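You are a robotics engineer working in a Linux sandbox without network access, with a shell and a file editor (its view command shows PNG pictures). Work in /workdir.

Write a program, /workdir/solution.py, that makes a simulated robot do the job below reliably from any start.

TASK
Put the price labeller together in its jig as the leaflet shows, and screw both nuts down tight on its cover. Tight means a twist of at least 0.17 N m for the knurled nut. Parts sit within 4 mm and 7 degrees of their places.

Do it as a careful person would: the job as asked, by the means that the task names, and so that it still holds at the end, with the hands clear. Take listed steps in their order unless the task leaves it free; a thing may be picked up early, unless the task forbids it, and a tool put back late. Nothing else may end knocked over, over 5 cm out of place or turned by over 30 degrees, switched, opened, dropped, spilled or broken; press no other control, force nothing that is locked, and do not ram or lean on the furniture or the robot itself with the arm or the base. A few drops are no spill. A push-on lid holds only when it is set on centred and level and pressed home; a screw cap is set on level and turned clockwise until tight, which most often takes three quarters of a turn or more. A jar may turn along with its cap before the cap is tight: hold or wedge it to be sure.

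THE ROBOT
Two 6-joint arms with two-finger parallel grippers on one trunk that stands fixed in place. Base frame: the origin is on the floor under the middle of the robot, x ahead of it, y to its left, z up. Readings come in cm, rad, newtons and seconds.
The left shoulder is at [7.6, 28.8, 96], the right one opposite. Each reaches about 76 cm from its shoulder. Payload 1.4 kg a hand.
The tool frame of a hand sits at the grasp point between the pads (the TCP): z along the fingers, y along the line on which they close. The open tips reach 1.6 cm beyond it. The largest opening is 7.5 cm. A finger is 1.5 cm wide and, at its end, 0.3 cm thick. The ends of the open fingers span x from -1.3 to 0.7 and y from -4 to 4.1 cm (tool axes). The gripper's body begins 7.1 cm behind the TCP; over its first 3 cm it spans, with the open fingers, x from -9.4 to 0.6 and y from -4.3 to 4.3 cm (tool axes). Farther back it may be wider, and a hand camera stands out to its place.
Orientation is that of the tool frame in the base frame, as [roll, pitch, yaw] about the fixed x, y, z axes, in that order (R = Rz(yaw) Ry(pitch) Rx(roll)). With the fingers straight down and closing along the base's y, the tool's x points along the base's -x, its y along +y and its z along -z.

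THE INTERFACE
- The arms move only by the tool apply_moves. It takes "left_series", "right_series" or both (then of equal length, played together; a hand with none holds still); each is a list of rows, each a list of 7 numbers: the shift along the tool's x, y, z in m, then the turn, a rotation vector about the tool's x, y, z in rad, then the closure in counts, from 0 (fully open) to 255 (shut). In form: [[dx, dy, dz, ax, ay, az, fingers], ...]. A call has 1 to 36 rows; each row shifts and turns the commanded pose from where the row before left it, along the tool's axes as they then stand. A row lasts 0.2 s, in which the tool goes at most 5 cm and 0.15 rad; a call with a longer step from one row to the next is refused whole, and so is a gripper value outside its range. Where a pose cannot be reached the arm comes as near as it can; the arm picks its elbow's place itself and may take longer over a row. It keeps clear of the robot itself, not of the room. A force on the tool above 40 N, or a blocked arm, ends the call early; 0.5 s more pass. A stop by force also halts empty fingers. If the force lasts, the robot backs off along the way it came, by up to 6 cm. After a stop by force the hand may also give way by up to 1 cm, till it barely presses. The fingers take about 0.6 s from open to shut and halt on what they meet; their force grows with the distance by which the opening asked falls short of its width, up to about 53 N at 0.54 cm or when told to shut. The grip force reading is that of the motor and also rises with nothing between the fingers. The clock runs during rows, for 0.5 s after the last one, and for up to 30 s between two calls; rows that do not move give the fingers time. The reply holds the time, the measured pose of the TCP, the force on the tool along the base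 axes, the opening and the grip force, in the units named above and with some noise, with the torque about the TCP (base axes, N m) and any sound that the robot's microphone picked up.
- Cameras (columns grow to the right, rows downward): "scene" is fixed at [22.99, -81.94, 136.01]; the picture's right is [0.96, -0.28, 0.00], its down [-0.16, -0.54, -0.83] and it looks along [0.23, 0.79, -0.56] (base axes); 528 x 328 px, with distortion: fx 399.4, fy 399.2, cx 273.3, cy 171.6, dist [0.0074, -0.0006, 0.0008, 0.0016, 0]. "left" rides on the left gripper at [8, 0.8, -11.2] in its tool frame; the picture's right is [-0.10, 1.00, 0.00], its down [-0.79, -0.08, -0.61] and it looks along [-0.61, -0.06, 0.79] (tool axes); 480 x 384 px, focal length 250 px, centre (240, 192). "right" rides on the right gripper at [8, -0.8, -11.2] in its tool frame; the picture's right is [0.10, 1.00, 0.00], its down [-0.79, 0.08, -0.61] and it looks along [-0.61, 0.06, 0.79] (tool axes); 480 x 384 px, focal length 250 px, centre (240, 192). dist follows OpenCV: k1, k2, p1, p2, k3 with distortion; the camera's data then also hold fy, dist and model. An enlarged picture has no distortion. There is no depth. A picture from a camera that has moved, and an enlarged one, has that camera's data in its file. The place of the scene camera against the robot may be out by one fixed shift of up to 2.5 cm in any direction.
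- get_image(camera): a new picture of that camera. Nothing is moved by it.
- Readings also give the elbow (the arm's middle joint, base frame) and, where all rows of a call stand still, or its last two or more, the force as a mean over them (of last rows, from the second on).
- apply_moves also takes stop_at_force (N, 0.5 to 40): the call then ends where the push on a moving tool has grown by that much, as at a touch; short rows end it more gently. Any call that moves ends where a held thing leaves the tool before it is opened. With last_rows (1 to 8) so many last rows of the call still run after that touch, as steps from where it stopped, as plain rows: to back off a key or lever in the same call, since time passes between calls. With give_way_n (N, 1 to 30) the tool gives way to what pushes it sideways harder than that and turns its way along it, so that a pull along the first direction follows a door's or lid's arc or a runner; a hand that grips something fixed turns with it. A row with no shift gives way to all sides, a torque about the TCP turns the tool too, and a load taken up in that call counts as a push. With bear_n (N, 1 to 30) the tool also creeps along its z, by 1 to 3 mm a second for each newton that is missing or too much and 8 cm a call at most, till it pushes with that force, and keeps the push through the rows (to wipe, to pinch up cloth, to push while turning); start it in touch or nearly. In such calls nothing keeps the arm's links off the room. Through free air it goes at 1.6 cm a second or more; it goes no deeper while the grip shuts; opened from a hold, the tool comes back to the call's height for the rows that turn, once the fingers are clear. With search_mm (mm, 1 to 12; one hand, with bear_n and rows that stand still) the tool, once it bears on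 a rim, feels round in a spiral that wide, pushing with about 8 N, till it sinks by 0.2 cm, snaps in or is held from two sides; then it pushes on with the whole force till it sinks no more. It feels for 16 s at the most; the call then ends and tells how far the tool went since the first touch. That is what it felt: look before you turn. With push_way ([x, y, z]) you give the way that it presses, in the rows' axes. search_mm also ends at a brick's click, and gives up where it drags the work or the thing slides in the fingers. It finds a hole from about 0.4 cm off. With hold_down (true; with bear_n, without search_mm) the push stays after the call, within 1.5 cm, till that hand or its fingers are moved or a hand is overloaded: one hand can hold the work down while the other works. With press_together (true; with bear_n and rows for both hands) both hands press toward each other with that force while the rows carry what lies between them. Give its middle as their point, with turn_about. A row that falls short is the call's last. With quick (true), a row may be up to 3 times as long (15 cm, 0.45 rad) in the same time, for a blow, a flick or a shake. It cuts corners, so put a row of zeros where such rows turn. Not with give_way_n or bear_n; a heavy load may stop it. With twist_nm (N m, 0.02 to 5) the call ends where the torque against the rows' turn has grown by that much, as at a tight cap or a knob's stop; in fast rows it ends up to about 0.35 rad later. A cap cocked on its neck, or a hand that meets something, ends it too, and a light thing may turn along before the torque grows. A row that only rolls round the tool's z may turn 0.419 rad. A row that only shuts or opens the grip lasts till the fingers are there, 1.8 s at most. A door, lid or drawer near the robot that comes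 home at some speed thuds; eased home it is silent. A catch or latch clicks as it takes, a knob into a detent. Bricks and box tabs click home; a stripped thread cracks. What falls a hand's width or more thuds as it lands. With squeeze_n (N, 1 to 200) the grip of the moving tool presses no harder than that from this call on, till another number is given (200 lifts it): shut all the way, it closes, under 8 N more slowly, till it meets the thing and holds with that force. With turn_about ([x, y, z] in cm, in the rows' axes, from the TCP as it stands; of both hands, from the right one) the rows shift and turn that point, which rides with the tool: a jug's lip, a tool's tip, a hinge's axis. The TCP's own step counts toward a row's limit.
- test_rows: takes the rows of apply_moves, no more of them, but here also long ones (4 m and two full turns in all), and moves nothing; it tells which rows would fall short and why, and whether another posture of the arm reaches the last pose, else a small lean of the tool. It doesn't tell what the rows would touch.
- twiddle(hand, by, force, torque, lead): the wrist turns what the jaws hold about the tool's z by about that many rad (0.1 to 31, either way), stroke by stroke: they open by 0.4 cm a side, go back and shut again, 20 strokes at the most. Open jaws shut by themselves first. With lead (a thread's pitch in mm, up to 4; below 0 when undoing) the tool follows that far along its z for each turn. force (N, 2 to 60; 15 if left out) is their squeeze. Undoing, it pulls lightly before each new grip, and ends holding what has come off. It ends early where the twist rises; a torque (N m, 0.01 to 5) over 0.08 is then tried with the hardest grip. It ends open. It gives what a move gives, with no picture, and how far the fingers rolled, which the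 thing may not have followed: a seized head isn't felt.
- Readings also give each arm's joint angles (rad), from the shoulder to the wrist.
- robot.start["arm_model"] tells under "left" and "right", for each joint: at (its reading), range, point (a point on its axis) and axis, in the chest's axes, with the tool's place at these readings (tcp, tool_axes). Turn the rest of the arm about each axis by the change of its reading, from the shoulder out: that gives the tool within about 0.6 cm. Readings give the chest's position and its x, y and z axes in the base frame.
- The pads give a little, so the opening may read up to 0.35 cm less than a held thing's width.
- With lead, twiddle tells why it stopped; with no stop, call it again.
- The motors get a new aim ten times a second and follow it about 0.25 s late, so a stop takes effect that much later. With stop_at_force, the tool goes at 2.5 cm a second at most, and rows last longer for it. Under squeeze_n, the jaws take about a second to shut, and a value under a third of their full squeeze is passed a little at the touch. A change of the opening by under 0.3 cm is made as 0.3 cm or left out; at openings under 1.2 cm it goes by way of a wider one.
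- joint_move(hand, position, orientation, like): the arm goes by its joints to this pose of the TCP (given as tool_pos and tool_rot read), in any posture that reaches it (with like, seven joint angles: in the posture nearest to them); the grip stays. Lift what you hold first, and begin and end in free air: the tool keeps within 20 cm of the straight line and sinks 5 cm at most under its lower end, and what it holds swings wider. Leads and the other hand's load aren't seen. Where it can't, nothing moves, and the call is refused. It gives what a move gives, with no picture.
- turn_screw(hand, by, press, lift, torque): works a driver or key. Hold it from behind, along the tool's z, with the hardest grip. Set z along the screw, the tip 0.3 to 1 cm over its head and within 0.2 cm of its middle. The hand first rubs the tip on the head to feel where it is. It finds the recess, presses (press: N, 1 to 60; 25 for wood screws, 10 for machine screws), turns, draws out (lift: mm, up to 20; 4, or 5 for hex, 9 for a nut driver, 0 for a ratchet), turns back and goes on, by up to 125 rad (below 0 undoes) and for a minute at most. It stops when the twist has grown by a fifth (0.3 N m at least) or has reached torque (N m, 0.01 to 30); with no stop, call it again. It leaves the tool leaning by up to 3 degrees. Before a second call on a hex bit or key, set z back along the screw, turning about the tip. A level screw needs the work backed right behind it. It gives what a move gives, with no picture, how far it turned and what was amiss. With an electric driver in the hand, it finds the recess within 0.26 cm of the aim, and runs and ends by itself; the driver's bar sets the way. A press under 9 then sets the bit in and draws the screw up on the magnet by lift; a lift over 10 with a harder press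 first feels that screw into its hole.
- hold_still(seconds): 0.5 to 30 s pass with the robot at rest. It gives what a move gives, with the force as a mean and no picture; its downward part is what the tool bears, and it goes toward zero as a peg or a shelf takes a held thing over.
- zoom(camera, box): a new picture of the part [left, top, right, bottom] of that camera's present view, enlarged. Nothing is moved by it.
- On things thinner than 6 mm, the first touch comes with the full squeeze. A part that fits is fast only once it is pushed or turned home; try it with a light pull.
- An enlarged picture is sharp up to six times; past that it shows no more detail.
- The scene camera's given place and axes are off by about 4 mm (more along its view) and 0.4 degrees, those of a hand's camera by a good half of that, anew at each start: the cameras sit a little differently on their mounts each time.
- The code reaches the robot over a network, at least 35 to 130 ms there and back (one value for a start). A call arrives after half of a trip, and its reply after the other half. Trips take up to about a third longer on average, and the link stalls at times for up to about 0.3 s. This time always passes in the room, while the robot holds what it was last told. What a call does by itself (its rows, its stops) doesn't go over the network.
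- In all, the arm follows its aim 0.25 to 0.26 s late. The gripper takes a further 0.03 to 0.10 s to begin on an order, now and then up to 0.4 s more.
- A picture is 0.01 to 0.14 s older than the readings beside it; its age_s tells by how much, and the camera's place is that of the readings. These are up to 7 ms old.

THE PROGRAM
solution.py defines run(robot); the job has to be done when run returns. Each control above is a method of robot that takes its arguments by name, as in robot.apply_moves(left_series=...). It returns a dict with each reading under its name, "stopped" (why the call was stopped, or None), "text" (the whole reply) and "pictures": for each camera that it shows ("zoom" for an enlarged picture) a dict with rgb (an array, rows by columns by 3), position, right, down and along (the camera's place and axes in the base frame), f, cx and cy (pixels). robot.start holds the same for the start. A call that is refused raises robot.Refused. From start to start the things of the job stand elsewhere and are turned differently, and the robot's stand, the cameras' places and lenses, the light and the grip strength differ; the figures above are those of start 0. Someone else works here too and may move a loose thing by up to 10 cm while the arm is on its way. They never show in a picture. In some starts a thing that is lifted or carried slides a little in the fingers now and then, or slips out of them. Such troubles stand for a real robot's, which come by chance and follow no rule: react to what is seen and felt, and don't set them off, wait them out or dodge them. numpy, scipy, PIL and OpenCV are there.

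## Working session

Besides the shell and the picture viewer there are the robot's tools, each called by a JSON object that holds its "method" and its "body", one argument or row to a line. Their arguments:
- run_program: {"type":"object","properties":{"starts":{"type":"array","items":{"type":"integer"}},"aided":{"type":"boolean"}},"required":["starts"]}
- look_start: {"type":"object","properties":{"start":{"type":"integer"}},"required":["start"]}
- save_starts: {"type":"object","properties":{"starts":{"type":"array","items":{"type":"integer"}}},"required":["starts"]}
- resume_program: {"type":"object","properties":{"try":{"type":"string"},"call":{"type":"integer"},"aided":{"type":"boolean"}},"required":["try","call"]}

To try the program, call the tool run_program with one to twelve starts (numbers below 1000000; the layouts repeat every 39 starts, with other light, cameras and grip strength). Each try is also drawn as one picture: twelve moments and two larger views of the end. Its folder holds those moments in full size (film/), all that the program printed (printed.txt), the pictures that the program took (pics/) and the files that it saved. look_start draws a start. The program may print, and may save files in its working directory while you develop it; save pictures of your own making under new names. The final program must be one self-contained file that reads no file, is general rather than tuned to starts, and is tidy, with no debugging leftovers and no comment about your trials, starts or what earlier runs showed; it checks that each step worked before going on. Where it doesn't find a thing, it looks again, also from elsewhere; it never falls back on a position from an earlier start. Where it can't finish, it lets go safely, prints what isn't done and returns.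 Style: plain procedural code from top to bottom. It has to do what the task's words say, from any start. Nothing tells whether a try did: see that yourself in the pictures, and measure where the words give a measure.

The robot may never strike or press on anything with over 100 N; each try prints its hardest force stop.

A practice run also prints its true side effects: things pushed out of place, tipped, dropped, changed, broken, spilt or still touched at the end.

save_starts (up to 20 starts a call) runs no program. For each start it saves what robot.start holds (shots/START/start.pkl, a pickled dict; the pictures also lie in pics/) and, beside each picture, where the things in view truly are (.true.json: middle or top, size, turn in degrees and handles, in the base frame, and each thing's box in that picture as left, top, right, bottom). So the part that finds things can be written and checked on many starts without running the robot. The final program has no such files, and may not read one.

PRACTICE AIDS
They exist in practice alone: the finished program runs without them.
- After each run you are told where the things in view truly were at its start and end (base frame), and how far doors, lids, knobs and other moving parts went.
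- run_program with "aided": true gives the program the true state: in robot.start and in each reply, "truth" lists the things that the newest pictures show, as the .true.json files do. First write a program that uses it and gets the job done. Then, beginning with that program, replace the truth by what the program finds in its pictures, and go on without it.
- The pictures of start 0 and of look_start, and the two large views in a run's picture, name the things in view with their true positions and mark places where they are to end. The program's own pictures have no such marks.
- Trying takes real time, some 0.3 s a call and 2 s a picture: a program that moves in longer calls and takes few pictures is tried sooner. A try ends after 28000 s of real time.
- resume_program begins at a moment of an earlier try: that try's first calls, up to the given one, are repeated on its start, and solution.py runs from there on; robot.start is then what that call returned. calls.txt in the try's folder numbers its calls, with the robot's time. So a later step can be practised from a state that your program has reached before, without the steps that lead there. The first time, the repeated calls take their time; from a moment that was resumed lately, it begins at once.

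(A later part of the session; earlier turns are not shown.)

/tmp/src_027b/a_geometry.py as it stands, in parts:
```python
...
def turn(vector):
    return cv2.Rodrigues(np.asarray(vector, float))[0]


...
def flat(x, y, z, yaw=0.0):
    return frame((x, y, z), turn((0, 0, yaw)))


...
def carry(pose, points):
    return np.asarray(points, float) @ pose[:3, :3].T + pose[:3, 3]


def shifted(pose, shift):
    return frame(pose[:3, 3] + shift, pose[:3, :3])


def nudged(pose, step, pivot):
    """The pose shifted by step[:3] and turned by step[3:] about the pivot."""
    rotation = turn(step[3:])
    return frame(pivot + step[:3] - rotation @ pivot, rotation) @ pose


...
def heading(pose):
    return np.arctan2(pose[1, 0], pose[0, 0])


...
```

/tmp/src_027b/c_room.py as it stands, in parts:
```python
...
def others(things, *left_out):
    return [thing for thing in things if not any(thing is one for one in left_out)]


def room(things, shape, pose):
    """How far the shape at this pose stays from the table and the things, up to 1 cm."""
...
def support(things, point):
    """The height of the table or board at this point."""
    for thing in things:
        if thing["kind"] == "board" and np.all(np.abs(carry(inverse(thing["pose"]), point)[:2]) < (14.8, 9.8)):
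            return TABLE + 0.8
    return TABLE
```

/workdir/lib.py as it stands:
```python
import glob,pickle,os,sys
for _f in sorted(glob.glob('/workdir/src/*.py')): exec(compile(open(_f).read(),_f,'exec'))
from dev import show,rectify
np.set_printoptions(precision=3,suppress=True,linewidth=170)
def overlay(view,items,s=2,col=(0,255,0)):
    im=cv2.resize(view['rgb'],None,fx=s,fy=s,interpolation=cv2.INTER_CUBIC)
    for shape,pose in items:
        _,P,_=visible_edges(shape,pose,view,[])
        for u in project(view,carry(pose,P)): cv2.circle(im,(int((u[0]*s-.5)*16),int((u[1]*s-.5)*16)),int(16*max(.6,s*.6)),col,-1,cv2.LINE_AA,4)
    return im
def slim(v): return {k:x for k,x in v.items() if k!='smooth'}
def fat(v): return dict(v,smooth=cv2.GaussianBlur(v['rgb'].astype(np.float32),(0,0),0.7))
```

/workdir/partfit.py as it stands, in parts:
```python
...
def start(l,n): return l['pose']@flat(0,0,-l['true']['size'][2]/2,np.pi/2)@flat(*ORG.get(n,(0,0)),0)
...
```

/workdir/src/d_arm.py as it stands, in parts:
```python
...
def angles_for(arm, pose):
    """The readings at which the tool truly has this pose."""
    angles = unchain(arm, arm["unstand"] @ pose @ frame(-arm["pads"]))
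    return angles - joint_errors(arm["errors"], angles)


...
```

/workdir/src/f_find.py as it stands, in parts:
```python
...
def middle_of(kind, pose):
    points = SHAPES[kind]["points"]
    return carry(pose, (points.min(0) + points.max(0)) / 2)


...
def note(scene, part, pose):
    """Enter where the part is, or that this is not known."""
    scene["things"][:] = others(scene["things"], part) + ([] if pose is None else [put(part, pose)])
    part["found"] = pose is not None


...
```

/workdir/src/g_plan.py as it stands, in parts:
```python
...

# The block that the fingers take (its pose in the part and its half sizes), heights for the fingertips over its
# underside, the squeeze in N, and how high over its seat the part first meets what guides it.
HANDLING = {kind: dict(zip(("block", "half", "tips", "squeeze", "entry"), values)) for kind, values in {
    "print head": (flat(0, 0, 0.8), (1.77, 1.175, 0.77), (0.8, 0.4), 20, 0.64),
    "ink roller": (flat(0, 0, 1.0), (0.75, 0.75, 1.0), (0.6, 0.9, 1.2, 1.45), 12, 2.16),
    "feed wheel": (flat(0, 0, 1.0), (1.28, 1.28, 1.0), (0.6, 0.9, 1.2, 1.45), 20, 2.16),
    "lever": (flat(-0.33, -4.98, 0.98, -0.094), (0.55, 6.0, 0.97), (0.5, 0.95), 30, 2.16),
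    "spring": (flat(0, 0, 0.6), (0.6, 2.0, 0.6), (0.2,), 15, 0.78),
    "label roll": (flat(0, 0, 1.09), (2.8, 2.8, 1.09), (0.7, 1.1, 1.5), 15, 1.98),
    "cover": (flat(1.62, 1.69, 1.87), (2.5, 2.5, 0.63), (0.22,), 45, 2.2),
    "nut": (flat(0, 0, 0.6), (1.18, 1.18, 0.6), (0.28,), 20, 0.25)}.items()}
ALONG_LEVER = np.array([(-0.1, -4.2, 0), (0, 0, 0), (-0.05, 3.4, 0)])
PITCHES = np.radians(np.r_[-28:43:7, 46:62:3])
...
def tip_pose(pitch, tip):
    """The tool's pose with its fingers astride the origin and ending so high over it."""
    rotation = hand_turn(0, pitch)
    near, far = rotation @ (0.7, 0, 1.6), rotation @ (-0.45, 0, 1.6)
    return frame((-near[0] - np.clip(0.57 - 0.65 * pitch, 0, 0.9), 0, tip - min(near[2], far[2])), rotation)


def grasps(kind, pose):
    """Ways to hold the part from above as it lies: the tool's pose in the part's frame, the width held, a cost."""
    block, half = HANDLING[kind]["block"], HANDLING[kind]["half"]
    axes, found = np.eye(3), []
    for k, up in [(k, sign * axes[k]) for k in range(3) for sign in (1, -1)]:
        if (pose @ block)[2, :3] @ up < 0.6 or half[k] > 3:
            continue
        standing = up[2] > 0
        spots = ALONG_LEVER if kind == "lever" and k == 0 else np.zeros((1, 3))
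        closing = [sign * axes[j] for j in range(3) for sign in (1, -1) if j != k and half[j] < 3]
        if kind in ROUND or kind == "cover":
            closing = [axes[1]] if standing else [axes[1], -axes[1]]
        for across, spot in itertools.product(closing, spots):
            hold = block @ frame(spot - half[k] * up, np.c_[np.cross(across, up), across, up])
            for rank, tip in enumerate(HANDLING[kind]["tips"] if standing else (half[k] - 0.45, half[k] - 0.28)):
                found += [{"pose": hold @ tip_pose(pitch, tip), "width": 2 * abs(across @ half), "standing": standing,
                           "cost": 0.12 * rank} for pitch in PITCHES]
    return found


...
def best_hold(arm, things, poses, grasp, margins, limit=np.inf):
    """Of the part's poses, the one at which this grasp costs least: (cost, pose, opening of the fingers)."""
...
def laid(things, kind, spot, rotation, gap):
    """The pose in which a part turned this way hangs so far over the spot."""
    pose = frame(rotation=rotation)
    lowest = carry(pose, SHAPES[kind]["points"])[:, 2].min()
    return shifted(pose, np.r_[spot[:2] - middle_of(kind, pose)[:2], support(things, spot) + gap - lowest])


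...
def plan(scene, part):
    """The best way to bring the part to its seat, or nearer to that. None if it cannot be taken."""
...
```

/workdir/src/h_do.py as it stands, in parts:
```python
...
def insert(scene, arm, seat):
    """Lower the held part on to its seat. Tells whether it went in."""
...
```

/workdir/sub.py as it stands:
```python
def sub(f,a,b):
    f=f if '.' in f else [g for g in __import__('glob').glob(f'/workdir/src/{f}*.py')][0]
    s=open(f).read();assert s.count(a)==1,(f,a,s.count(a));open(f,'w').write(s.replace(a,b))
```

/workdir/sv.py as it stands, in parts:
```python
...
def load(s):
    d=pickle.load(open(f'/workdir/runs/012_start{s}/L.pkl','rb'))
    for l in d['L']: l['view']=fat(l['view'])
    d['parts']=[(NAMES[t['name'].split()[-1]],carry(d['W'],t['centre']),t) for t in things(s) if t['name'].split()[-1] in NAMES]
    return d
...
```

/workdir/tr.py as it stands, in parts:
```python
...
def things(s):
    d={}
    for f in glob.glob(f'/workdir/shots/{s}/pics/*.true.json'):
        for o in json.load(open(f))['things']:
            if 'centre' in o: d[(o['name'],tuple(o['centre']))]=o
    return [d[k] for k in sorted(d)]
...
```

```bash
cd /workdir; export OMP_NUM_THREADS=1 OPENBLAS_NUM_THREADS=1; python - <<'E'
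from sub import sub
sub('h_do','for margin in (0.6, 0.6, -1.6, 2.0):','for margin in (0.6, 0.6, 1.0):')
E
cat > t37.py <<'E'
from lib import *
import time
sc=pickle.load(open('runs/027_start10/scene_2.pkl','rb'))
p=sc['parts'][2];print(middle_of(p['kind'],p['pose']))
t=time.time();w=plan(sc,p);print(time.time()-t)
T=w['pose']@w['grasp']['pose'];print(w['arm']['name'],w['cost'],w['opening'],w['seats'],np.degrees(-np.arcsin(T[2,0])),T[:3,3],angles_for(w['arm'],T))
E
python t37.py; cat tr.py | head -20; python - <<'E'
from tr import *
import numpy as np,pickle
out=[]
for s in range(20):
    st=pickle.load(open(f'shots/{s}/start.pkl','rb'))
    T=things(s)
    T=T.values() if isinstance(T,dict) else T
    sh=[np.array(st['arm_model'][h]['point'][0][:2])+st['chest position'][:2] for h in('left','right')]
    for t in T:
        t=t[0] if isinstance(t,list) else t
        if t['name'] in('print head','ink roller','feed wheel','squeeze lever','return spring','label roll','knurled nut','labeller cover'):
            out.append((round(min(np.linalg.norm(np.array(t['centre'][:2])-x) for x in sh),1),s,t['name'],t['centre']))
out.sort();print(out[:5]);print(out[-10:])
E
```

```text
[75.17  24.112 74.99 ]
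1.4668083190917969
left 1.712684129307648 3.76 True 51.999999999999964 [74.34  24.125 76.137] [-0.098  1.39   0.675  0.189  0.074 -0.011]
import json,glob
def things(s):
    d={}
    for f in glob.glob(f'/workdir/shots/{s}/pics/*.true.json'):
        for o in json.load(open(f))['things']:
            if 'centre' in o: d[(o['name'],tuple(o['centre']))]=o
    return [d[k] for k in sorted(d)]
if __name__=='__main__':
  for s in range(20):
    print(s,' | '.join(f"{o['name'].split()[-1]} {o['centre'][0]:.0f},{o['centre'][1]:.0f}"+(f",y{o['yaw']:.0f}" if o['name'].split()[-1] in('head','spring','lever','cover') else '')+(f",T{o['tilt']}" if o['tilt']>2 else '') for o in things(s) if o['name'].split()[-1] in('jig','roll','wheel','roller','head','spring','lever','cover','nut')))
[(np.float64(18.7), 16, 'squeeze lever', [24.3, 33.7, 75.0]), (np.float64(20.2), 17, 'return spring', [25.8, 34.1, 74.6]), (np.float64(20.9), 11, 'squeeze lever', [25.7, 37.0, 75.0]), (np.float64(22.5), 6, 'squeeze lever', [28.5, 31.5, 75.7]), (np.float64(23.3), 3, 'squeeze lever', [29.3, 30.8, 75.0])]
[(np.float64(63.8), 12, 'ink roller', [69.8, 32.0, 75.0]), (np.float64(64.1), 0, 'label roll', [69.9, 25.2, 75.6]), (np.float64(65.4), 16, 'label roll', [70.7, 39.5, 75.1]), (np.float64(65.7), 13, 'feed wheel', [66.5, 4.3, 75.0]), (np.float64(65.7), 14, 'feed wheel', [71.7, 31.1, 75.0]), (np.float64(66.9), 2, 'feed wheel', [72.3, 20.9, 75.0]), (np.float64(68.1), 1, 'ink roller', [74.1, 29.6, 75.0]), (np.float64(68.2), 15, 'label roll', [74.2, 32.8, 75.1]), (np.float64(68.7), 10, 'feed wheel', [74.5, 24.5, 75.0]), (np.float64(68.8), 18, 'squeeze lever', [74.8, 28.0, 75.0])]
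```

```bash
cd /workdir; export OMP_NUM_THREADS=1 OPENBLAS_NUM_THREADS=1; cat > t38.py <<'E'
from lib import *
import time
rng=np.random.default_rng(int(sys.argv[1]));t0=time.time();n=0
while time.time()-t0<float(sys.argv[2]):
    s=rng.choice([0,3,6,9,10,12,13]);sc=pickle.load(open(f'runs/027_start{s}/scene_0.pkl','rb'))
    k=rng.choice([0,1,2,3,3,4,5,7]);p=sc['parts'][k];kind=p['kind']
    for q in sc['parts'][:k]: note(sc,q,sc['jig']@q['seat']);q['done']=True
    note(sc,p,None)
    for _ in range(200):
        xy=np.array([rng.uniform(23,76.5),rng.uniform(-13,45) if kind!='nut' else rng.uniform(-50,8)])
        if rng.random()<.5: xy[0]=rng.choice([rng.uniform(23,28),rng.uniform(70,76.5)])
        d=min(np.linalg.norm(xy-a['base'][:2]) for a in sc['arms'])
        pose=laid(sc['things'],kind,np.r_[xy,0],turn(rng.uniform(-np.pi,np.pi)*UP),0)
        if d<70 and room(sc['things'],p['shape'],shifted(pose,1.01*UP))>.99 and room([t for t in sc['things'] if t['kind']!='board'],p['shape'],shifted(pose,.3*UP))>.29 and len({support(sc['things'],c) for c in carry(pose,p['shape']['points'][::7])})==1: break
    else: continue
    note(sc,p,pose);t=time.time();w=plan(sc,p);n+=1
    if w is None or w['cost']>6: print(s,kind,xy.round(1),(xy-sc['jig'][:2,3]).round(1),f'd{d:.0f} yaw{np.degrees(heading(pose)):.0f}','NONE' if w is None else f"cost {w['cost']:.1f} {w['seats']}",f'{time.time()-t:.0f}s',flush=True)
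print(n)
E
(python t38.py 1 500 > /tmp/o1 & python t38.py 2 500 > /tmp/o2; wait); cat /tmp/o1 /tmp/o2
```

```text
12 spring [72.4 31.1] [16.9 30.5] d66 yaw-134 NONE 0s
9 print head [72.6 37.5] [16.9 41.6] d67 yaw-131 NONE 0s
12 lever [72.  40.1] [16.6 39.5] d67 yaw19 NONE 0s
13 print head [75.3 28.3] [19.1 31.7] d69 yaw-122 NONE 0s
6 lever [70.7 33.5] [29.3 42.5] d65 yaw-140 NONE 0s
13 lever [72.8 43. ] [16.5 46.5] d68 yaw79 NONE 0s
13 lever [65.3 42.5] [ 9.  45.9] d61 yaw111 NONE 0s
12 print head [72.3 11.8] [16.8 11.1] d69 yaw-103 NONE 0s
0 nut [71.1 -7.4] [14.8  1.1] d69 yaw-123 NONE 0s
0 lever [57.6 41.8] [ 1.3 50.3] d53 yaw25 NONE 0s
12 print head [70.1  8.7] [14.6  8.1] d68 yaw34 NONE 0s
6 lever [71.5 21.2] [30.1 30.3] d66 yaw16 NONE 0s
13 lever [73.4 40.5] [17.1 43.9] d68 yaw69 NONE 0s
3 lever [66.1 13.8] [15.7 18.2] d62 yaw-12 NONE 0s
6 print head [73.  26.5] [31.6 35.6] d67 yaw-50 NONE 0s
13 print head [ 72.2 -10.4] [16.  -6.9] d69 yaw-71 NONE 0s
13 print head [74.8 36.8] [18.6 40.3] d69 yaw-42 NONE 0s
6 lever [73.4 31.4] [32.  40.5] d67 yaw-112 NONE 0s
12 lever [73.  40.8] [17.6 40.2] d68 yaw-125 NONE 0s
10 print head [73.3 30.8] [16.7 35.3] d67 yaw-40 NONE 0s
6 lever [74.6 25.1] [33.3 34.1] d69 yaw57 NONE 0s
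3 lever [71.  29.3] [20.7 33.7] d65 yaw-145 NONE 0s
6 print head [75.2 31.7] [33.8 40.8] d69 yaw155 NONE 0s
12 print head [70.1 44.7] [14.6 44.1] d66 yaw-100 NONE 0s
12 spring [74.3 21.3] [18.9 20.7] d69 yaw86 NONE 0s
3 print head [75.4 22.4] [25.1 26.8] d70 yaw-81 NONE 0s
3 lever [72.7 33.4] [22.4 37.8] d67 yaw145 NONE 0s
12 lever [72.6  8.8] [17.1  8.2] d70 yaw161 NONE 0s
6 print head [67.7 16.2] [26.4 25.3] d63 yaw-18 NONE 0s
394
12 spring [70.7  5.9] [15.2  5.3] d69 yaw133 NONE 0s
6 lever [72.4 22.3] [31.  31.4] d67 yaw-133 NONE 0s
13 feed wheel [69.8 -1.3] [13.5  2.2] d70 yaw42 NONE 2s
9 ink roller [69.2  1.2] [13.5  5.3] d69 yaw-36 NONE 2s
9 lever [68.5 -2.9] [12.8  1.2] d68 yaw179 NONE 0s
13 lever [76.  30.6] [19.7 34. ] d70 yaw141 NONE 0s
13 print head [74.7 40.2] [18.5 43.6] d69 yaw39 NONE 0s
6 lever [73.4 29.3] [32.  38.4] d67 yaw24 NONE 0s
0 lever [73.2 32.8] [16.9 41.4] d67 yaw5 NONE 0s
13 spring [75.1 26.9] [18.8 30.3] d69 yaw124 NONE 0s
6 lever [75.  25.5] [33.6 34.6] d69 yaw60 NONE 0s
13 print head [ 71.2 -11.8] [14.9 -8.3] d68 yaw74 NONE 0s
0 spring [64.9 37.1] [ 8.6 45.7] d59 yaw11 NONE 0s
12 lever [70.1 -5.8] [14.6 -6.4] d68 yaw-0 NONE 0s
9 spring [75.5 36.4] [19.8 40.6] d70 yaw162 NONE 0s
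9 lever [71.8 32. ] [16.1 36.1] d66 yaw-154 NONE 0s
12 spring [75.5 36.6] [20. 36.] d70 yaw-18 NONE 0s
0 nut [70.5 -9. ] [14.2 -0.5] d68 yaw-106 NONE 0s
6 lever [71.  28.6] [29.6 37.7] d65 yaw56 NONE 0s
0 nut [70.2 -7.8] [13.9  0.7] d68 yaw9 NONE 0s
3 spring [66.1 41.9] [15.7 46.3] d61 yaw34 NONE 1s
6 lever [70.5 36.1] [29.1 45.2] d65 yaw-105 NONE 0s
9 ink roller [69.1 -1. ] [13.4  3.1] d69 yaw-3 NONE 1s
12 lever [70.9 11.6] [15.5 11. ] d67 yaw142 NONE 0s
3 print head [66.3 41.1] [16.  45.5] d61 yaw8 NONE 0s
0 nut [ 72.2 -12.4] [15.9 -3.9] d69 yaw-141 NONE 0s
6 lever [72.9 21.1] [31.5 30.2] d67 yaw49 NONE 0s
10 print head [72.5 33.4] [15.9 37.9] d67 yaw134 NONE 0s
0 lever [75.3 25.6] [19.  34.1] d69 yaw159 NONE 0s
9 nut [65.1 -2.8] [9.4 1.4] d65 yaw-143 NONE 0s
406
```

```bash
cd /workdir; python - <<'E'
from tr import *
import numpy as np,pickle
out=[]
for s in range(20):
    st=pickle.load(open(f'shots/{s}/start.pkl','rb'))
    sh=[np.array(st['arm_model'][h]['point'][0][:2])+st['chest position'][:2] for h in('left','right')]
    for t in things(s):
        if t['name'] in('print head','squeeze lever','return spring','knurled nut'):
            v=min([np.array(t['centre'][:2])-x for x in sh],key=np.linalg.norm)
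            out.append((round(float(np.linalg.norm(v)),1),s,t['name'].split()[-1],t['centre'],t['size'],round((t['yaw']-np.degrees(np.arctan2(v[1],v[0]))+90)%180-90)))
out.sort()
for o in out[-14:]: print(o)
E
grep -h -B3 "TAKE FAILED" runs/02[0-7]*/log.txt | grep -c "TAKE FAILED"; for f in runs/02[07]*/log.txt; do echo $f $(grep -c "TAKE FAILED" $f); done
```

```text
(54.4, 11, 'spring', [60.2, 25.9, 74.6], [4.0, 1.2, 1.2], -70)
(56.5, 1, 'nut', [61.9, -21.9, 75.4], [2.4, 2.3, 1.2], 24)
(57.0, 8, 'spring', [62.7, 24.5, 74.6], [4.0, 1.2, 1.2], -54)
(57.3, 1, 'nut', [61.2, -14.5, 74.6], [2.4, 2.3, 1.2], -51)
(57.4, 10, 'nut', [63.0, -23.3, 74.6], [2.4, 2.3, 1.2], -3)
(57.5, 19, 'nut', [57.4, -4.3, 74.6], [2.4, 2.3, 1.2], -78)
(57.8, 2, 'nut', [63.8, -31.8, 75.4], [2.4, 2.3, 1.2], 26)
(58.7, 13, 'lever', [64.4, 24.2, 75.8], [12.0, 2.5, 2.0], -35)
(59.7, 7, 'nut', [64.6, -18.8, 75.4], [2.4, 2.3, 1.2], -90)
(59.9, 14, 'nut', [64.0, -15.0, 74.6], [2.4, 2.3, 1.2], -18)
(60.5, 5, 'spring', [63.2, 10.4, 75.2], [4.0, 1.2, 1.2], -75)
(61.7, 5, 'nut', [67.6, -26.0, 74.6], [2.4, 2.3, 1.2], 76)
(62.9, 0, 'nut', [66.2, -11.7, 74.6], [2.4, 2.3, 1.2], -66)
(68.8, 18, 'lever', [74.8, 28.0, 75.0], [12.0, 2.5, 2.0], 35)
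4
runs/020_start0/log.txt 0
runs/020_start1/log.txt 0
runs/020_start2/log.txt 0
runs/020_start4/log.txt 0
runs/020_start5/log.txt 0
runs/020_start6/log.txt 0
runs/020_start7/log.txt 0
runs/020_start8/log.txt 0
runs/027_start0/log.txt 0
runs/027_start10/log.txt 0
runs/027_start11/log.txt 0
runs/027_start12/log.txt 1
runs/027_start13/log.txt 3
runs/027_start3/log.txt 0
runs/027_start6/log.txt 0
runs/027_start9/log.txt 0
```

```bash
cd /workdir; export OMP_NUM_THREADS=1 OPENBLAS_NUM_THREADS=1; cat > /tmp/ed.py <<'E'
import sys;sys.path.insert(0,'/workdir')
from sub import sub
sub('g_plan','''"standing": standing,
                           "cost": 0.12 * rank}''','''"middle": hold[:3, 3],
                           "cost": 0.12 * rank}''')
sub('g_plan','''def set_down_turns(''','''def holds_askew(scene, part, angle):
    """Holds for a part that lies across the hand's only reach: in closing, the fingers turn it by this angle."""
    pose, rest, found = part["pose"], others(scene["things"], part), []
    for arm, grasp, sign in itertools.product(scene["arms"], grasps(part["kind"], pose), (1, -1)):
        halfway, turned = (nudged(pose, np.r_[0, 0, 0, share * sign * angle * UP], carry(pose, grasp["middle"]))
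                           for share in (0.5, 1))
        margins = [margin for margin in (2.0, 3.0, 4.0, 5.5) if grasp["width"] + margin <= 7.5]
        cost, at, opening = best_hold(arm, scene["things"], [turned], grasp, margins)
        if at is not None and all(room(rest, part["shape"], shifted(way, 0.3 * UP)) > 0.2 for way in (halfway, turned)):
            found.append({"arm": arm, "grasp": grasp, "pose": at, "opening": opening, "cost": cost + grasp["cost"]})
    return sorted(found, key=lambda hold: hold["cost"])


def set_down_turns(''')
sub('g_plan','''    if part["kind"] == "lever" and 0.9 <''','''    for angle in (0.25, 0.5, 0.7, 0.9):
        picks = picks or holds_askew(scene, part, angle)
    if part["kind"] == "lever" and 0.9 <''')
sub('g_plan','(1.18, 1.18, 0.6), (0.28,)','(1.18, 1.18, 0.6), (0.28, 0.5, 0.7)')
sub('g_plan','(1.77, 1.175, 0.77), (0.8, 0.4)','(1.77, 1.175, 0.77), (0.8, 0.4, 1.05)')
sub('g_plan','(0.55, 6.0, 0.97), (0.5, 0.95)','(0.55, 6.0, 0.97), (0.5, 0.95, 1.3)')
sub('g_plan','(0.6, 2.0, 0.6), (0.2,)','(0.6, 2.0, 0.6), (0.2, 0.35)')
E
python /tmp/ed.py; grep -n '"standing"' src/*.py; sed -i 's/rng.uniform(70,76.5)\])/rng.uniform(66,76.5) if kind!="nut" else rng.uniform(60,69)])/; s/d<70 and/d<69.3 and (kind!="nut" or xy[0]<69) and xy[1]-sc["jig"][1,3]<45 and/' t38.py; (python t38.py 1 400 > /tmp/o1 & python t38.py 2 400 > /tmp/o2; wait); cat /tmp/o1 /tmp/o2
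```

```text
13 lever [69.5 -4.2] [13.2 -0.8] d68 yaw8 NONE 0s
10 lever [75.  27.7] [18.5 32.2] d69 yaw51 NONE 0s
274
12 lever [73.3 13.5] [17.8 12.9] d69 yaw8 NONE 0s
6 ink roller [72.6 15.3] [31.3 24.4] d68 yaw-149 NONE 3s
268
```

```bash
cd /workdir; export OMP_NUM_THREADS=1 OPENBLAS_NUM_THREADS=1; cat > /tmp/ed.py <<'E'
import sys,re;sys.path.insert(0,'/workdir')
from sub import sub
s=open('src/g_plan.py').read()
a=s.index('# The block that');b=s.index('ALONG_LEVER =')
s=s[:a]+'''# The block that the fingers take (its pose in the part and its half sizes), heights for the fingertips over its
# underside with their costs, the squeeze in N, and how high over its seat the part first meets what guides it.
HANDLING = {kind: dict(zip(("block", "half", "tips", "squeeze", "entry"), values)) for kind, values in {
    "print head": (flat(0, 0, 0.8), (1.77, 1.175, 0.77), {0.8: 0, 0.4: 0.1, 1.05: 0.8}, 20, 0.64),
    "ink roller": (flat(0, 0, 1.0), (0.75, 0.75, 1.0), {0.6: 0, 0.9: 0.1, 1.2: 0.25, 1.45: 1.2}, 12, 2.16),
    "feed wheel": (flat(0, 0, 1.0), (1.28, 1.28, 1.0), {0.6: 0, 0.9: 0.1, 1.2: 0.25, 1.45: 1.2}, 20, 2.16),
    "lever": (flat(-0.33, -4.98, 0.98, -0.094), (0.55, 6.0, 0.97), {0.5: 0, 0.95: 0.1, 1.3: 1.0}, 30, 2.16),
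    "spring": (flat(0, 0, 0.6), (0.6, 2.0, 0.6), {0.2: 0, 0.35: 1.2}, 15, 0.78),
    "label roll": (flat(0, 0, 1.09), (2.8, 2.8, 1.09), {0.7: 0, 1.1: 0.1, 1.5: 0.25}, 15, 1.98),
    "cover": (flat(1.62, 1.69, 1.87), (2.5, 2.5, 0.63), {0.22: 0}, 45, 2.2),
    "nut": (flat(0, 0, 0.6), (1.18, 1.18, 0.6), {0.28: 0, 0.5: 1.2, 0.7: 1.8}, 20, 0.25)}.items()}
'''+s[b:]
open('src/g_plan.py','w').write(s)
sub('g_plan','''            for rank, tip in enumerate(HANDLING[kind]["tips"] if standing else (half[k] - 0.45, half[k] - 0.28)):
                found += [{"pose": hold @ tip_pose(pitch, tip), "width": 2 * abs(across @ half), "middle": hold[:3, 3],
                           "cost": 0.12 * rank} for pitch in PITCHES]''','''            for tip, cost in (HANDLING[kind]["tips"] if standing else {half[k] - 0.45: 0, half[k] - 0.28: 0.1}).items():
                found += [{"pose": hold @ tip_pose(pitch, tip), "width": 2 * abs(across @ half), "middle": hold[:3, 3],
                           "cost": cost} for pitch in PITCHES]''')
E
python /tmp/ed.py; python t37.py
```

```text
[75.17  24.112 74.99 ]
1.184316873550415
left 1.712684129307648 3.76 True 51.999999999999964 [74.34  24.125 76.137] [-0.098  1.39   0.675  0.189  0.074 -0.011]
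```

{"method": "run_program", "body": {
  "starts": [9,10,11,12,13,18,5,16],
  "aided": true
}}

```text
start 9: the program ran to its end; ended at 1698 s after 823 calls; force stops 0; side effects: none; picture: runs/028_start9/film.png
truly, at the start (base frame, cm): label roll middle [56.7, 16.7, 75.9], turned -81.0 degrees; feed wheel middle [44.1, 2.5, 75.0], turned -150.0 degrees; ink roller middle [34.5, 8.9, 75.0], turned -148.0 degrees; print head middle [55.3, 25.6, 75.9], turned 105.0 degrees; return spring middle [42.5, 16.5, 75.4], turned -174.0 degrees; squeeze lever middle [42.1, 34.2, 75.8], turned 10.0 degrees; labeller cover middle [50.6, -35.2, 76.1], turned -6.0 degrees; knurled nut middle [37.7, -8.4, 74.6], turned 140.0 degrees; knurled nut middle [52.6, -22.5, 75.4], turned -115.0 degrees; labeller parts board middle [53.5, 26.0, 75.2], turned -90.0 degrees; labeller case middle [56.2, -3.9, 77.3], turned -90.0 degrees; labeller jig middle [56.0, -4.0, 75.2], turned -90.0 degrees; cover board middle [51.0, -31.9, 74.8], turned -96.0 degrees
truly, at the end (base frame, cm): label roll middle [57.6, -2.3, 76.8], turned -94.0 degrees; feed wheel middle [53.4, 1.3, 76.7], turned -136.0 degrees; print head middle [57.3, 3.7, 76.8], turned -90.0 degrees; return spring middle [57.5, -9.5, 77.3], turned -90.0 degrees; squeeze lever middle [52.4, -8.9, 76.7], turned -90.0 degrees; labeller cover middle [56.1, -4.1, 78.4], turned -90.0 degrees; knurled nut middle [59.5, 6.5, 79.0], turned 158.0 degrees; knurled nut middle [57.5, -14.3, 79.0], turned -120.0 degrees; cover board middle [51.0, -31.9, 74.8], turned -96.0 degrees; labeller parts board middle [53.5, 26.1, 75.2], turned -90.0 degrees; bleach ticket middle [58.6, 57.2, 77.1], turned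 -90.0 degrees
truly, parts that move: yellow display tray left inner wall turns from 90 (shut) to 0 (open) degrees: 0 at the start, 0 to 0 on the way, 0 at the end; yellow display tray left outer wall turns from 90 (shut) to 0 (open) degrees: 0 at the start, 0 to 0 on the way, 0 at the end; yellow display tray left back ear turns from 90 (shut) to 0 (open) degrees: 0 at the start, 0 to 0 on the way, 0 at the end; yellow display tray left wall top turns from 90 (shut) to 0 (open) degrees: 0 at the start, 0 to 0 on the way, 0 at the end; yellow display tray left front ear turns from 90 (shut) to 0 (open) degrees: 0 at the start, 0 to 0 on the way, 0 at the end
The labeller is put together and both nuts are tight.
VERDICT head 1 roller 1 wheel 1 lever 1 spring 1 roll 1 cover 1 nut 0 nut 0 823

start 10: the program ran to its end; ended at 2005 s after 976 calls; force stops 0; side effects: none; picture: runs/028_start10/film.png
truly, at the start (base frame, cm): label roll middle [65.9, 40.7, 75.1], turned -107.0 degrees; feed wheel middle [74.5, 24.5, 75.0], turned 19.0 degrees; ink roller middle [41.9, 1.1, 75.0], turned 50.0 degrees; print head middle [55.0, 30.5, 75.9], turned -90.0 degrees; return spring middle [36.1, 25.9, 74.6], turned -161.0 degrees; squeeze lever middle [39.2, 18.2, 75.8], turned 178.0 degrees; labeller cover middle [48.0, -39.6, 76.1], turned -92.0 degrees; knurled nut middle [63.0, -23.3, 74.6], turned -176.0 degrees; knurled nut middle [36.8, -20.0, 74.6], turned -98.0 degrees; labeller parts board middle [53.5, 26.0, 75.2], turned -90.0 degrees; cover board middle [53.3, -35.1, 74.8], turned -91.0 degrees; labeller case middle [56.2, -3.9, 77.3], turned -90.0 degrees; labeller jig middle [56.0, -4.0, 75.2], turned -90.0 degrees; cistern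 block box middle [66.0, -53.5, 78.1], turned -86.0 degrees
truly, at the end (base frame, cm): label roll middle [57.6, -2.4, 76.8], turned 174.0 degrees; feed wheel middle [53.3, 1.2, 76.7], turned 23.0 degrees; ink roller middle [53.3, 5.3, 76.7], turned 59.0 degrees; print head middle [57.3, 3.7, 76.8], turned -90.0 degrees; squeeze lever middle [52.4, -8.8, 76.7], turned -90.0 degrees; labeller cover middle [56.2, -4.1, 78.4], turned -90.0 degrees; knurled nut middle [59.5, 6.6, 79.0], turned 151.0 degrees; knurled nut middle [57.6, -14.2, 79.0], turned -94.0 degrees; cover board middle [53.3, -35.1, 74.8], turned -91.0 degrees; labeller parts board middle [53.5, 26.0, 75.2], turned -90.0 degrees; bleach ticket middle [58.6, 57.2, 77.1], turned -90.0 degrees
truly, parts that move: yellow display tray left inner wall turns from 90 (shut) to 0 (open) degrees: 0 at the start, 0 to 0 on the way, 0 at the end; yellow display tray left wall top turns from 90 (shut) to 0 (open) degrees: 0 at the start, 0 to 0 on the way, 0 at the end; yellow display tray left front ear turns from 90 (shut) to 0 (open) degrees: 0 at the start, 0 to 0 on the way, 0 at the end; yellow display tray left outer wall turns from 90 (shut) to 0 (open) degrees: 0 at the start, 0 to 0 on the way, 0 at the end
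The labeller is put together and both nuts are tight.
VERDICT head 1 roller 1 wheel 1 lever 1 spring 1 roll 1 cover 1 nut 0 nut 0 976

start 11: the program ran to its end; ended at 741 s after 391 calls; force stops 0; side effects: none; picture: runs/028_start11/film.png
truly, at the start (base frame, cm): label roll middle [67.6, 34.8, 75.1], turned 98.0 degrees; feed wheel middle [51.4, 21.3, 75.8], turned 95.0 degrees; ink roller middle [31.4, 17.6, 75.0], turned -59.0 degrees; print head middle [44.3, 32.9, 75.9], turned 19.0 degrees; return spring middle [60.2, 25.9, 74.6], turned -74.0 degrees; squeeze lever middle [25.7, 37.0, 75.0], turned -101.0 degrees; labeller cover middle [43.4, -32.3, 76.1], turned 0.0 degrees; knurled nut middle [44.6, -23.3, 75.4], turned -84.0 degrees; knurled nut middle [35.9, -16.5, 74.6], turned -23.0 degrees; labeller jig middle [46.0, 1.0, 75.2], turned -90.0 degrees; labeller case middle [46.2, 1.1, 77.3], turned -90.0 degrees; bleach ticket middle [48.6, 62.2, 77.1], turned -90.0 degrees; labeller parts board middle [43.5, 31.0, 75.2], turned -90.0 degrees; cover board middle [43.5, -29.0, 74.8], turned -90.0 degrees; toilet cleaner ticket middle [53.4, 62.2, 77.1], turned -90.0 degrees; bathroom cleaner ticket middle [48.6, 71.8, 77.1], turned -90.0 degrees
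truly, at the end (base frame, cm): label roll middle [67.6, 34.8, 75.1], turned 98.0 degrees; feed wheel middle [43.4, 6.4, 76.7], turned 84.0 degrees; ink roller middle [43.5, 10.4, 76.7], turned -56.0 degrees; print head middle [47.5, 8.7, 76.8], turned -90.0 degrees; return spring middle [60.2, 25.9, 74.6], turned -74.0 degrees; squeeze lever middle [25.7, 37.0, 75.0], turned -101.0 degrees; labeller cover middle [43.4, -32.3, 76.1], turned 0.0 degrees; knurled nut middle [44.6, -23.3, 75.4], turned -84.0 degrees; knurled nut middle [35.9, -16.5, 74.6], turned -23.0 degrees; labeller parts board middle [43.5, 31.0, 75.2], turned -90.0 degrees; cover board middle [43.5, -29.0, 74.8], turned -90.0 degrees; bleach ticket middle [48.6, 62.2, 77.1], turned -90.0 degrees; cistern block box middle [56.0, -48.5, 78.1], turned -86.0 degrees; toilet cleaner ticket middle [53.4, 62.2, 77.1], turned -90.0 degrees; yellow display tray left front ear middle [51.1, -63.9, 74.1], turned to 0.0 degrees (shut 90.0, open 0.0); small toilet cleaner bottle middle [61.6, 55.1, 82.9], turned 78.0 degrees
truly, parts that move: yellow display tray left front ear turns from 90 (shut) to 0 (open) degrees: 0 at the start, 0 to 0 on the way, 0 at the end; yellow display tray left inner wall turns from 90 (shut) to 0 (open) degrees: 0 at the start, 0 to 0 on the way, 0 at the end; yellow display tray left outer wall turns from 90 (shut) to 0 (open) degrees: 0 at the start, 0 to 0 on the way, 0 at the end; yellow display tray left wall top turns from 90 (shut) to 0 (open) degrees: 0 at the start, 0 to 0 on the way, 0 at the end
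Not done: the lever is not in its place, and the later steps are not done.
VERDICT head 1 roller 1 wheel 1 lever 440!! spring 330!! roll 378!! cover 336!! nut 108!! nut 132!! 391

start 12: the program ran to its end; ended at 1648 s after 811 calls; force stops 0; side effects: none; picture: runs/028_start12/film.png
truly, at the start (base frame, cm): label roll middle [39.6, 12.3, 75.1], turned -166.0 degrees; feed wheel middle [56.1, 43.8, 75.0], turned 175.0 degrees; ink roller middle [69.8, 32.0, 75.0], turned 3.0 degrees; print head middle [48.7, 33.0, 75.9], turned -178.0 degrees; return spring middle [36.0, 38.8, 75.4], turned 24.0 degrees; squeeze lever middle [41.5, 32.1, 75.8], turned -96.0 degrees; labeller cover middle [54.4, -33.0, 76.1], turned 24.0 degrees; knurled nut middle [54.1, -16.2, 74.6], turned -102.0 degrees; knurled nut middle [39.8, -3.2, 74.6], turned -171.0 degrees; labeller parts board middle [49.3, 28.0, 75.2], turned -95.0 degrees; labeller jig middle [56.0, 1.0, 75.2], turned -90.0 degrees; labeller case middle [56.2, 1.1, 77.3], turned -90.0 degrees; cover board middle [49.6, -31.3, 74.8], turned -82.0 degrees
truly, at the end (base frame, cm): label roll middle [57.6, 2.7, 76.8], turned -163.0 degrees; ink roller middle [53.3, 10.3, 76.7], turned -14.0 degrees; print head middle [57.3, 8.7, 76.8], turned -90.0 degrees; squeeze lever middle [52.4, -3.8, 76.7], turned -90.0 degrees; labeller cover middle [56.2, 1.1, 78.4], turned -90.0 degrees; knurled nut middle [57.6, -9.2, 79.0], turned -97.0 degrees; knurled nut middle [59.5, 11.6, 79.0], turned -170.0 degrees; cover board middle [49.6, -31.3, 74.8], turned -82.0 degrees; labeller parts board middle [49.3, 28.0, 75.2], turned -95.0 degrees; bleach ticket middle [58.6, 62.2, 77.1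], turned -90.0 degrees
truly, parts that move: yellow display tray left inner wall turns from 90 (shut) to 0 (open) degrees: 0 at the start, 0 to 0 on the way, 0 at the end; yellow display tray left wall top turns from 90 (shut) to 0 (open) degrees: 0 at the start, 0 to 0 on the way, 0 at the end; yellow display tray left front ear turns from 90 (shut) to 0 (open) degrees: 0 at the start, 0 to 0 on the way, 0 at the end; yellow display tray left outer wall turns from 90 (shut) to 0 (open) degrees: 0 at the start, 0 to 0 on the way, 0 at the end
The labeller is put together and both nuts are tight.
VERDICT head 1 roller 1 wheel 1 lever 1 spring 1 roll 1 cover 1 nut 0 nut 0 811

start 13: the program ran to its end; ended at 1744 s after 858 calls; force stops 0; side effects: none; picture: runs/028_start13/film.png
truly, at the start (base frame, cm): label roll middle [43.0, 37.0, 75.7], turned 115.0 degrees; feed wheel middle [66.5, 4.3, 75.0], turned -138.0 degrees; ink roller middle [34.6, 36.4, 75.0], turned 132.0 degrees; print head middle [55.0, 30.5, 75.9], turned -90.0 degrees; return spring middle [42.2, 14.4, 75.0], turned 84.0 degrees; squeeze lever middle [64.4, 24.2, 75.8], turned -41.0 degrees; labeller cover middle [51.7, -35.8, 76.1], turned 136.0 degrees; knurled nut middle [44.0, -14.9, 74.6], turned 161.0 degrees; knurled nut middle [42.2, 1.8, 74.6], turned 99.0 degrees; labeller jig middle [56.0, -4.0, 75.2], turned -90.0 degrees; labeller case middle [56.2, -3.9, 77.3], turned -90.0 degrees; cover board middle [50.8, -33.8, 74.8], turned -84.0 degrees; bleach ticket middle [58.6, 57.2, 77.1], turned -90.0 degrees
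truly, at the end (base frame, cm): feed wheel middle [53.3, 1.4, 76.7], turned -121.0 degrees; print head middle [57.3, 3.8, 76.8], turned -89.0 degrees; return spring middle [57.6, -9.5, 77.3], turned 91.0 degrees; squeeze lever middle [52.5, -8.7, 76.7], turned -88.0 degrees; labeller cover middle [56.2, -3.9, 78.4], turned -90.0 degrees; knurled nut middle [57.6, -14.1, 79.0], turned 152.0 degrees; knurled nut middle [59.5, 6.7, 79.0], turned 150.0 degrees; cover board middle [50.8, -33.8, 74.8], turned -84.0 degrees; labeller parts board middle [53.5, 26.0, 75.2], turned -90.0 degrees; bleach ticket middle [58.6, 57.2, 77.1], turned -90.0 degrees
truly, parts that move: yellow display tray left inner wall turns from 90 (shut) to 0 (open) degrees: 0 at the start, 0 to 0 on the way, 0 at the end; yellow display tray left back ear turns from 90 (shut) to 0 (open) degrees: 0 at the start, 0 to 0 on the way, 0 at the end; yellow display tray left wall top turns from 90 (shut) to 0 (open) degrees: 0 at the start, 0 to 0 on the way, 0 at the end; yellow display tray left outer wall turns from 90 (shut) to 0 (open) degrees: 0 at the start, 0 to 0 on the way, 0 at the end; yellow display tray left front ear turns from 90 (shut) to 0 (open) degrees: 0 at the start, 0 to 0 on the way, 0 at the end
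The labeller is put together and both nuts are tight.
VERDICT head 1 roller 1 wheel 1 lever 0 spring 1 roll 1 cover 0 nut 0 nut 0 858

start 18: the program ran to its end; ended at 1715 s after 853 calls; force stops 0; side effects: none; picture: runs/028_start18/film.png
truly, at the start (base frame, cm): label roll middle [54.4, 45.4, 75.1], turned 107.0 degrees; feed wheel middle [45.3, 23.8, 75.8], turned -14.0 degrees; ink roller middle [30.0, 28.3, 75.0], turned -101.0 degrees; print head middle [50.0, 35.5, 75.9], turned -90.0 degrees; return spring middle [38.5, 24.3, 75.4], turned 51.0 degrees; squeeze lever middle [74.8, 28.0, 75.0], turned 33.0 degrees; labeller cover middle [43.2, -28.6, 76.1], turned 172.0 degrees; knurled nut middle [36.2, -17.6, 75.4], turned 24.0 degrees; knurled nut middle [36.3, 2.9, 74.6], turned -52.0 degrees; labeller parts board middle [48.5, 31.0, 75.2], turned -90.0 degrees; labeller jig middle [51.0, 1.0, 75.2], turned -90.0 degrees; labeller case middle [51.2, 1.1, 77.3], turned -90.0 degrees; cover board middle [47.9, -25.6, 74.8], turned -94.0 degrees
truly, at the end (base frame, cm): feed wheel middle [48.3, 6.2, 76.7], turned -24.0 degrees; squeeze lever middle [47.5, -3.8, 76.7], turned -89.0 degrees; labeller cover middle [51.1, 1.0, 78.4], turned -90.0 degrees; knurled nut middle [52.6, -9.3, 79.0], turned 14.0 degrees; knurled nut middle [54.5, 11.6, 79.0], turned -29.0 degrees; labeller parts board middle [48.5, 31.0, 75.2], turned -90.0 degrees; cover board middle [47.9, -25.6, 74.8], turned -94.0 degrees; bleach ticket middle [53.6, 62.2, 77.1], turned -90.0 degrees; cistern block box middle [61.0, -48.5, 78.1], turned -86.0 degrees; toilet cleaner ticket middle [58.4, 62.2, 77.1], turned -90.0 degrees
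truly, parts that move: yellow display tray left inner wall turns from 90 (shut) to 0 (open) degrees: 0 at the start, 0 to 0 on the way, 0 at the end; yellow display tray left back ear turns from 90 (shut) to 0 (open) degrees: 0 at the start, 0 to 0 on the way, 0 at the end; yellow display tray left wall top turns from 90 (shut) to 0 (open) degrees: 0 at the start, 0 to 0 on the way, 0 at the end; yellow display tray left outer wall turns from 90 (shut) to 0 (open) degrees: 0 at the start, 0 to 0 on the way, 0 at the end; yellow display tray left front ear turns from 90 (shut) to 0 (open) degrees: 0 at the start, 0 to 0 on the way, 0 at the end
The labeller is put together and both nuts are tight.
VERDICT head 1 roller 1 wheel 1 lever 0 spring 1 roll 1 cover 1 nut 0 nut 0 853

start 5: the program ran to its end; ended at 1891 s after 934 calls; force stops 0; side effects: none; picture: runs/028_start5/film.png
truly, at the start (base frame, cm): label roll middle [44.3, 21.8, 75.9], turned 147.0 degrees; feed wheel middle [35.7, 21.0, 75.0], turned -112.0 degrees; ink roller middle [37.0, 4.1, 75.0], turned 152.0 degrees; print head middle [51.8, 16.2, 75.9], turned 173.0 degrees; return spring middle [63.2, 10.4, 75.2], turned 86.0 degrees; squeeze lever middle [43.8, 32.6, 74.7], turned -6.0 degrees; labeller cover middle [53.4, -42.3, 76.1], turned 0.0 degrees; knurled nut middle [39.6, -21.9, 74.6], turned 177.0 degrees; knurled nut middle [67.6, -26.0, 74.6], turned -100.0 degrees; labeller jig middle [56.0, -9.0, 75.2], turned -90.0 degrees; labeller case middle [56.2, -8.9, 77.3], turned -90.0 degrees; cover board middle [53.5, -39.0, 74.8], turned -90.0 degrees; bleach ticket middle [58.6, 52.2, 77.1], turned -90.0 degrees; bathroom cleaner ticket middle [58.6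, 61.8, 77.1], turned -90.0 degrees; labeller parts board middle [53.5, 21.0, 75.2], turned -90.0 degrees; toilet cleaner ticket middle [63.4, 52.2, 77.1], turned -90.0 degrees
truly, at the end (base frame, cm): label roll middle [57.6, -7.3, 76.8], turned 131.0 degrees; ink roller middle [53.3, 0.3, 76.7], turned 167.0 degrees; print head middle [57.3, -1.3, 76.8], turned -90.0 degrees; return spring middle [57.6, -14.6, 77.3], turned -90.0 degrees; squeeze lever middle [52.5, -13.9, 76.7], turned -89.0 degrees; labeller cover middle [56.2, -9.0, 78.4], turned -89.0 degrees; knurled nut middle [59.5, 1.6, 79.0], turned -162.0 degrees; knurled nut middle [57.6, -19.2, 79.0], turned -101.0 degrees; cover board middle [53.5, -39.0, 74.8], turned -90.0 degrees; bleach ticket middle [58.6, 52.2, 77.1], turned -90.0 degrees; labeller parts board middle [53.5, 21.0, 75.2], turned -90.0 degrees
truly, parts that move: yellow display tray left inner wall turns from 90 (shut) to 0 (open) degrees: 0 at the start, 0 to 0 on the way, 0 at the end; yellow display tray left wall top turns from 90 (shut) to 0 (open) degrees: 0 at the start, 0 to 0 on the way, 0 at the end; yellow display tray left back ear turns from 90 (shut) to 0 (open) degrees: 0 at the start, 0 to 0 on the way, 0 at the end; yellow display tray left outer wall turns from 90 (shut) to 0 (open) degrees: 0 at the start, 0 to 0 on the way, 0 at the end; yellow display tray left front ear turns from 90 (shut) to 0 (open) degrees: 0 at the start, 0 to 0 on the way, 0 at the end
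The labeller is put together and both nuts are tight.
VERDICT head 1 roller 1 wheel 1 lever 1 spring 1 roll 1 cover 0 nut 0 nut 0 934

start 16: the program ran to its end; ended at 694 s after 340 calls; force stops 0; side effects: none; picture: runs/028_start16/film.png
truly, at the start (base frame, cm): label roll middle [70.7, 39.5, 75.1], turned 115.0 degrees; feed wheel middle [23.4, 7.3, 75.0], turned 137.0 degrees; ink roller middle [38.0, 35.9, 75.8], turned -130.0 degrees; print head middle [47.3, 31.6, 75.9], turned 95.0 degrees; return spring middle [59.8, 26.0, 74.6], turned -103.0 degrees; squeeze lever middle [24.3, 33.7, 75.0], turned 103.0 degrees; labeller cover middle [41.9, -32.5, 76.1], turned 6.0 degrees; knurled nut middle [40.3, -22.4, 75.4], turned -107.0 degrees; knurled nut middle [30.2, -3.6, 74.6], turned -80.0 degrees; labeller parts board middle [43.5, 31.0, 75.2], turned -90.0 degrees; labeller jig middle [46.0, 1.0, 75.2], turned -90.0 degrees; labeller case middle [46.2, 1.1, 77.3], turned -90.0 degrees; cover board middle [41.6, -29.2, 74.8], turned -84.0 degrees
truly, at the end (base frame, cm): label roll middle [70.7, 39.5, 75.1], turned 115.0 degrees; feed wheel middle [43.5, 6.3, 76.7], turned 3.0 degrees; ink roller middle [43.4, 10.3, 76.7], turned -169.0 degrees; print head middle [47.5, 8.7, 76.8], turned -91.0 degrees; return spring middle [59.8, 26.0, 74.6], turned -103.0 degrees; squeeze lever middle [24.3, 33.7, 75.0], turned 103.0 degrees; labeller cover middle [41.9, -32.5, 76.1], turned 6.0 degrees; knurled nut middle [40.3, -22.4, 75.4], turned -107.0 degrees; knurled nut middle [30.2, -3.6, 74.6], turned -80.0 degrees; labeller parts board middle [43.5, 31.0, 75.2], turned -90.0 degrees; cover board middle [41.6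, -29.2, 74.8], turned -84.0 degrees; bleach ticket middle [48.6, 62.2, 77.1], turned -90.0 degrees; cistern block box middle [56.0, -48.5, 78.1], turned -86.0 degrees; toilet cleaner ticket middle [53.4, 62.2, 77.1], turned -90.0 degrees; small toilet cleaner bottle middle [61.6, 55.1, 82.9], turned 78.0 degrees; yellow display tray left front ear middle [51.1, -63.9, 74.1], turned to 0.0 degrees (shut 90.0, open 0.0)
truly, parts that move: yellow display tray left front ear turns from 90 (shut) to 0 (open) degrees: 0 at the start, 0 to 0 on the way, 0 at the end; yellow display tray left inner wall turns from 90 (shut) to 0 (open) degrees: 0 at the start, 0 to 0 on the way, 0 at the end; yellow display tray left wall top turns from 90 (shut) to 0 (open) degrees: 0 at the start, 0 to 0 on the way, 0 at the end; yellow display tray left outer wall turns from 90 (shut) to 0 (open) degrees: 0 at the start, 0 to 0 on the way, 0 at the end; yellow display tray left back ear turns from 90 (shut) to 0 (open) degrees: 0 at the start, 0 to 0 on the way, 0 at the end
Not done: the lever is not in its place, and the later steps are not done.
VERDICT head 1 roller 1 wheel 1 lever 416!! spring 329!! roll 434!! cover 340!! nut 108!! nut 132!! 340
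```

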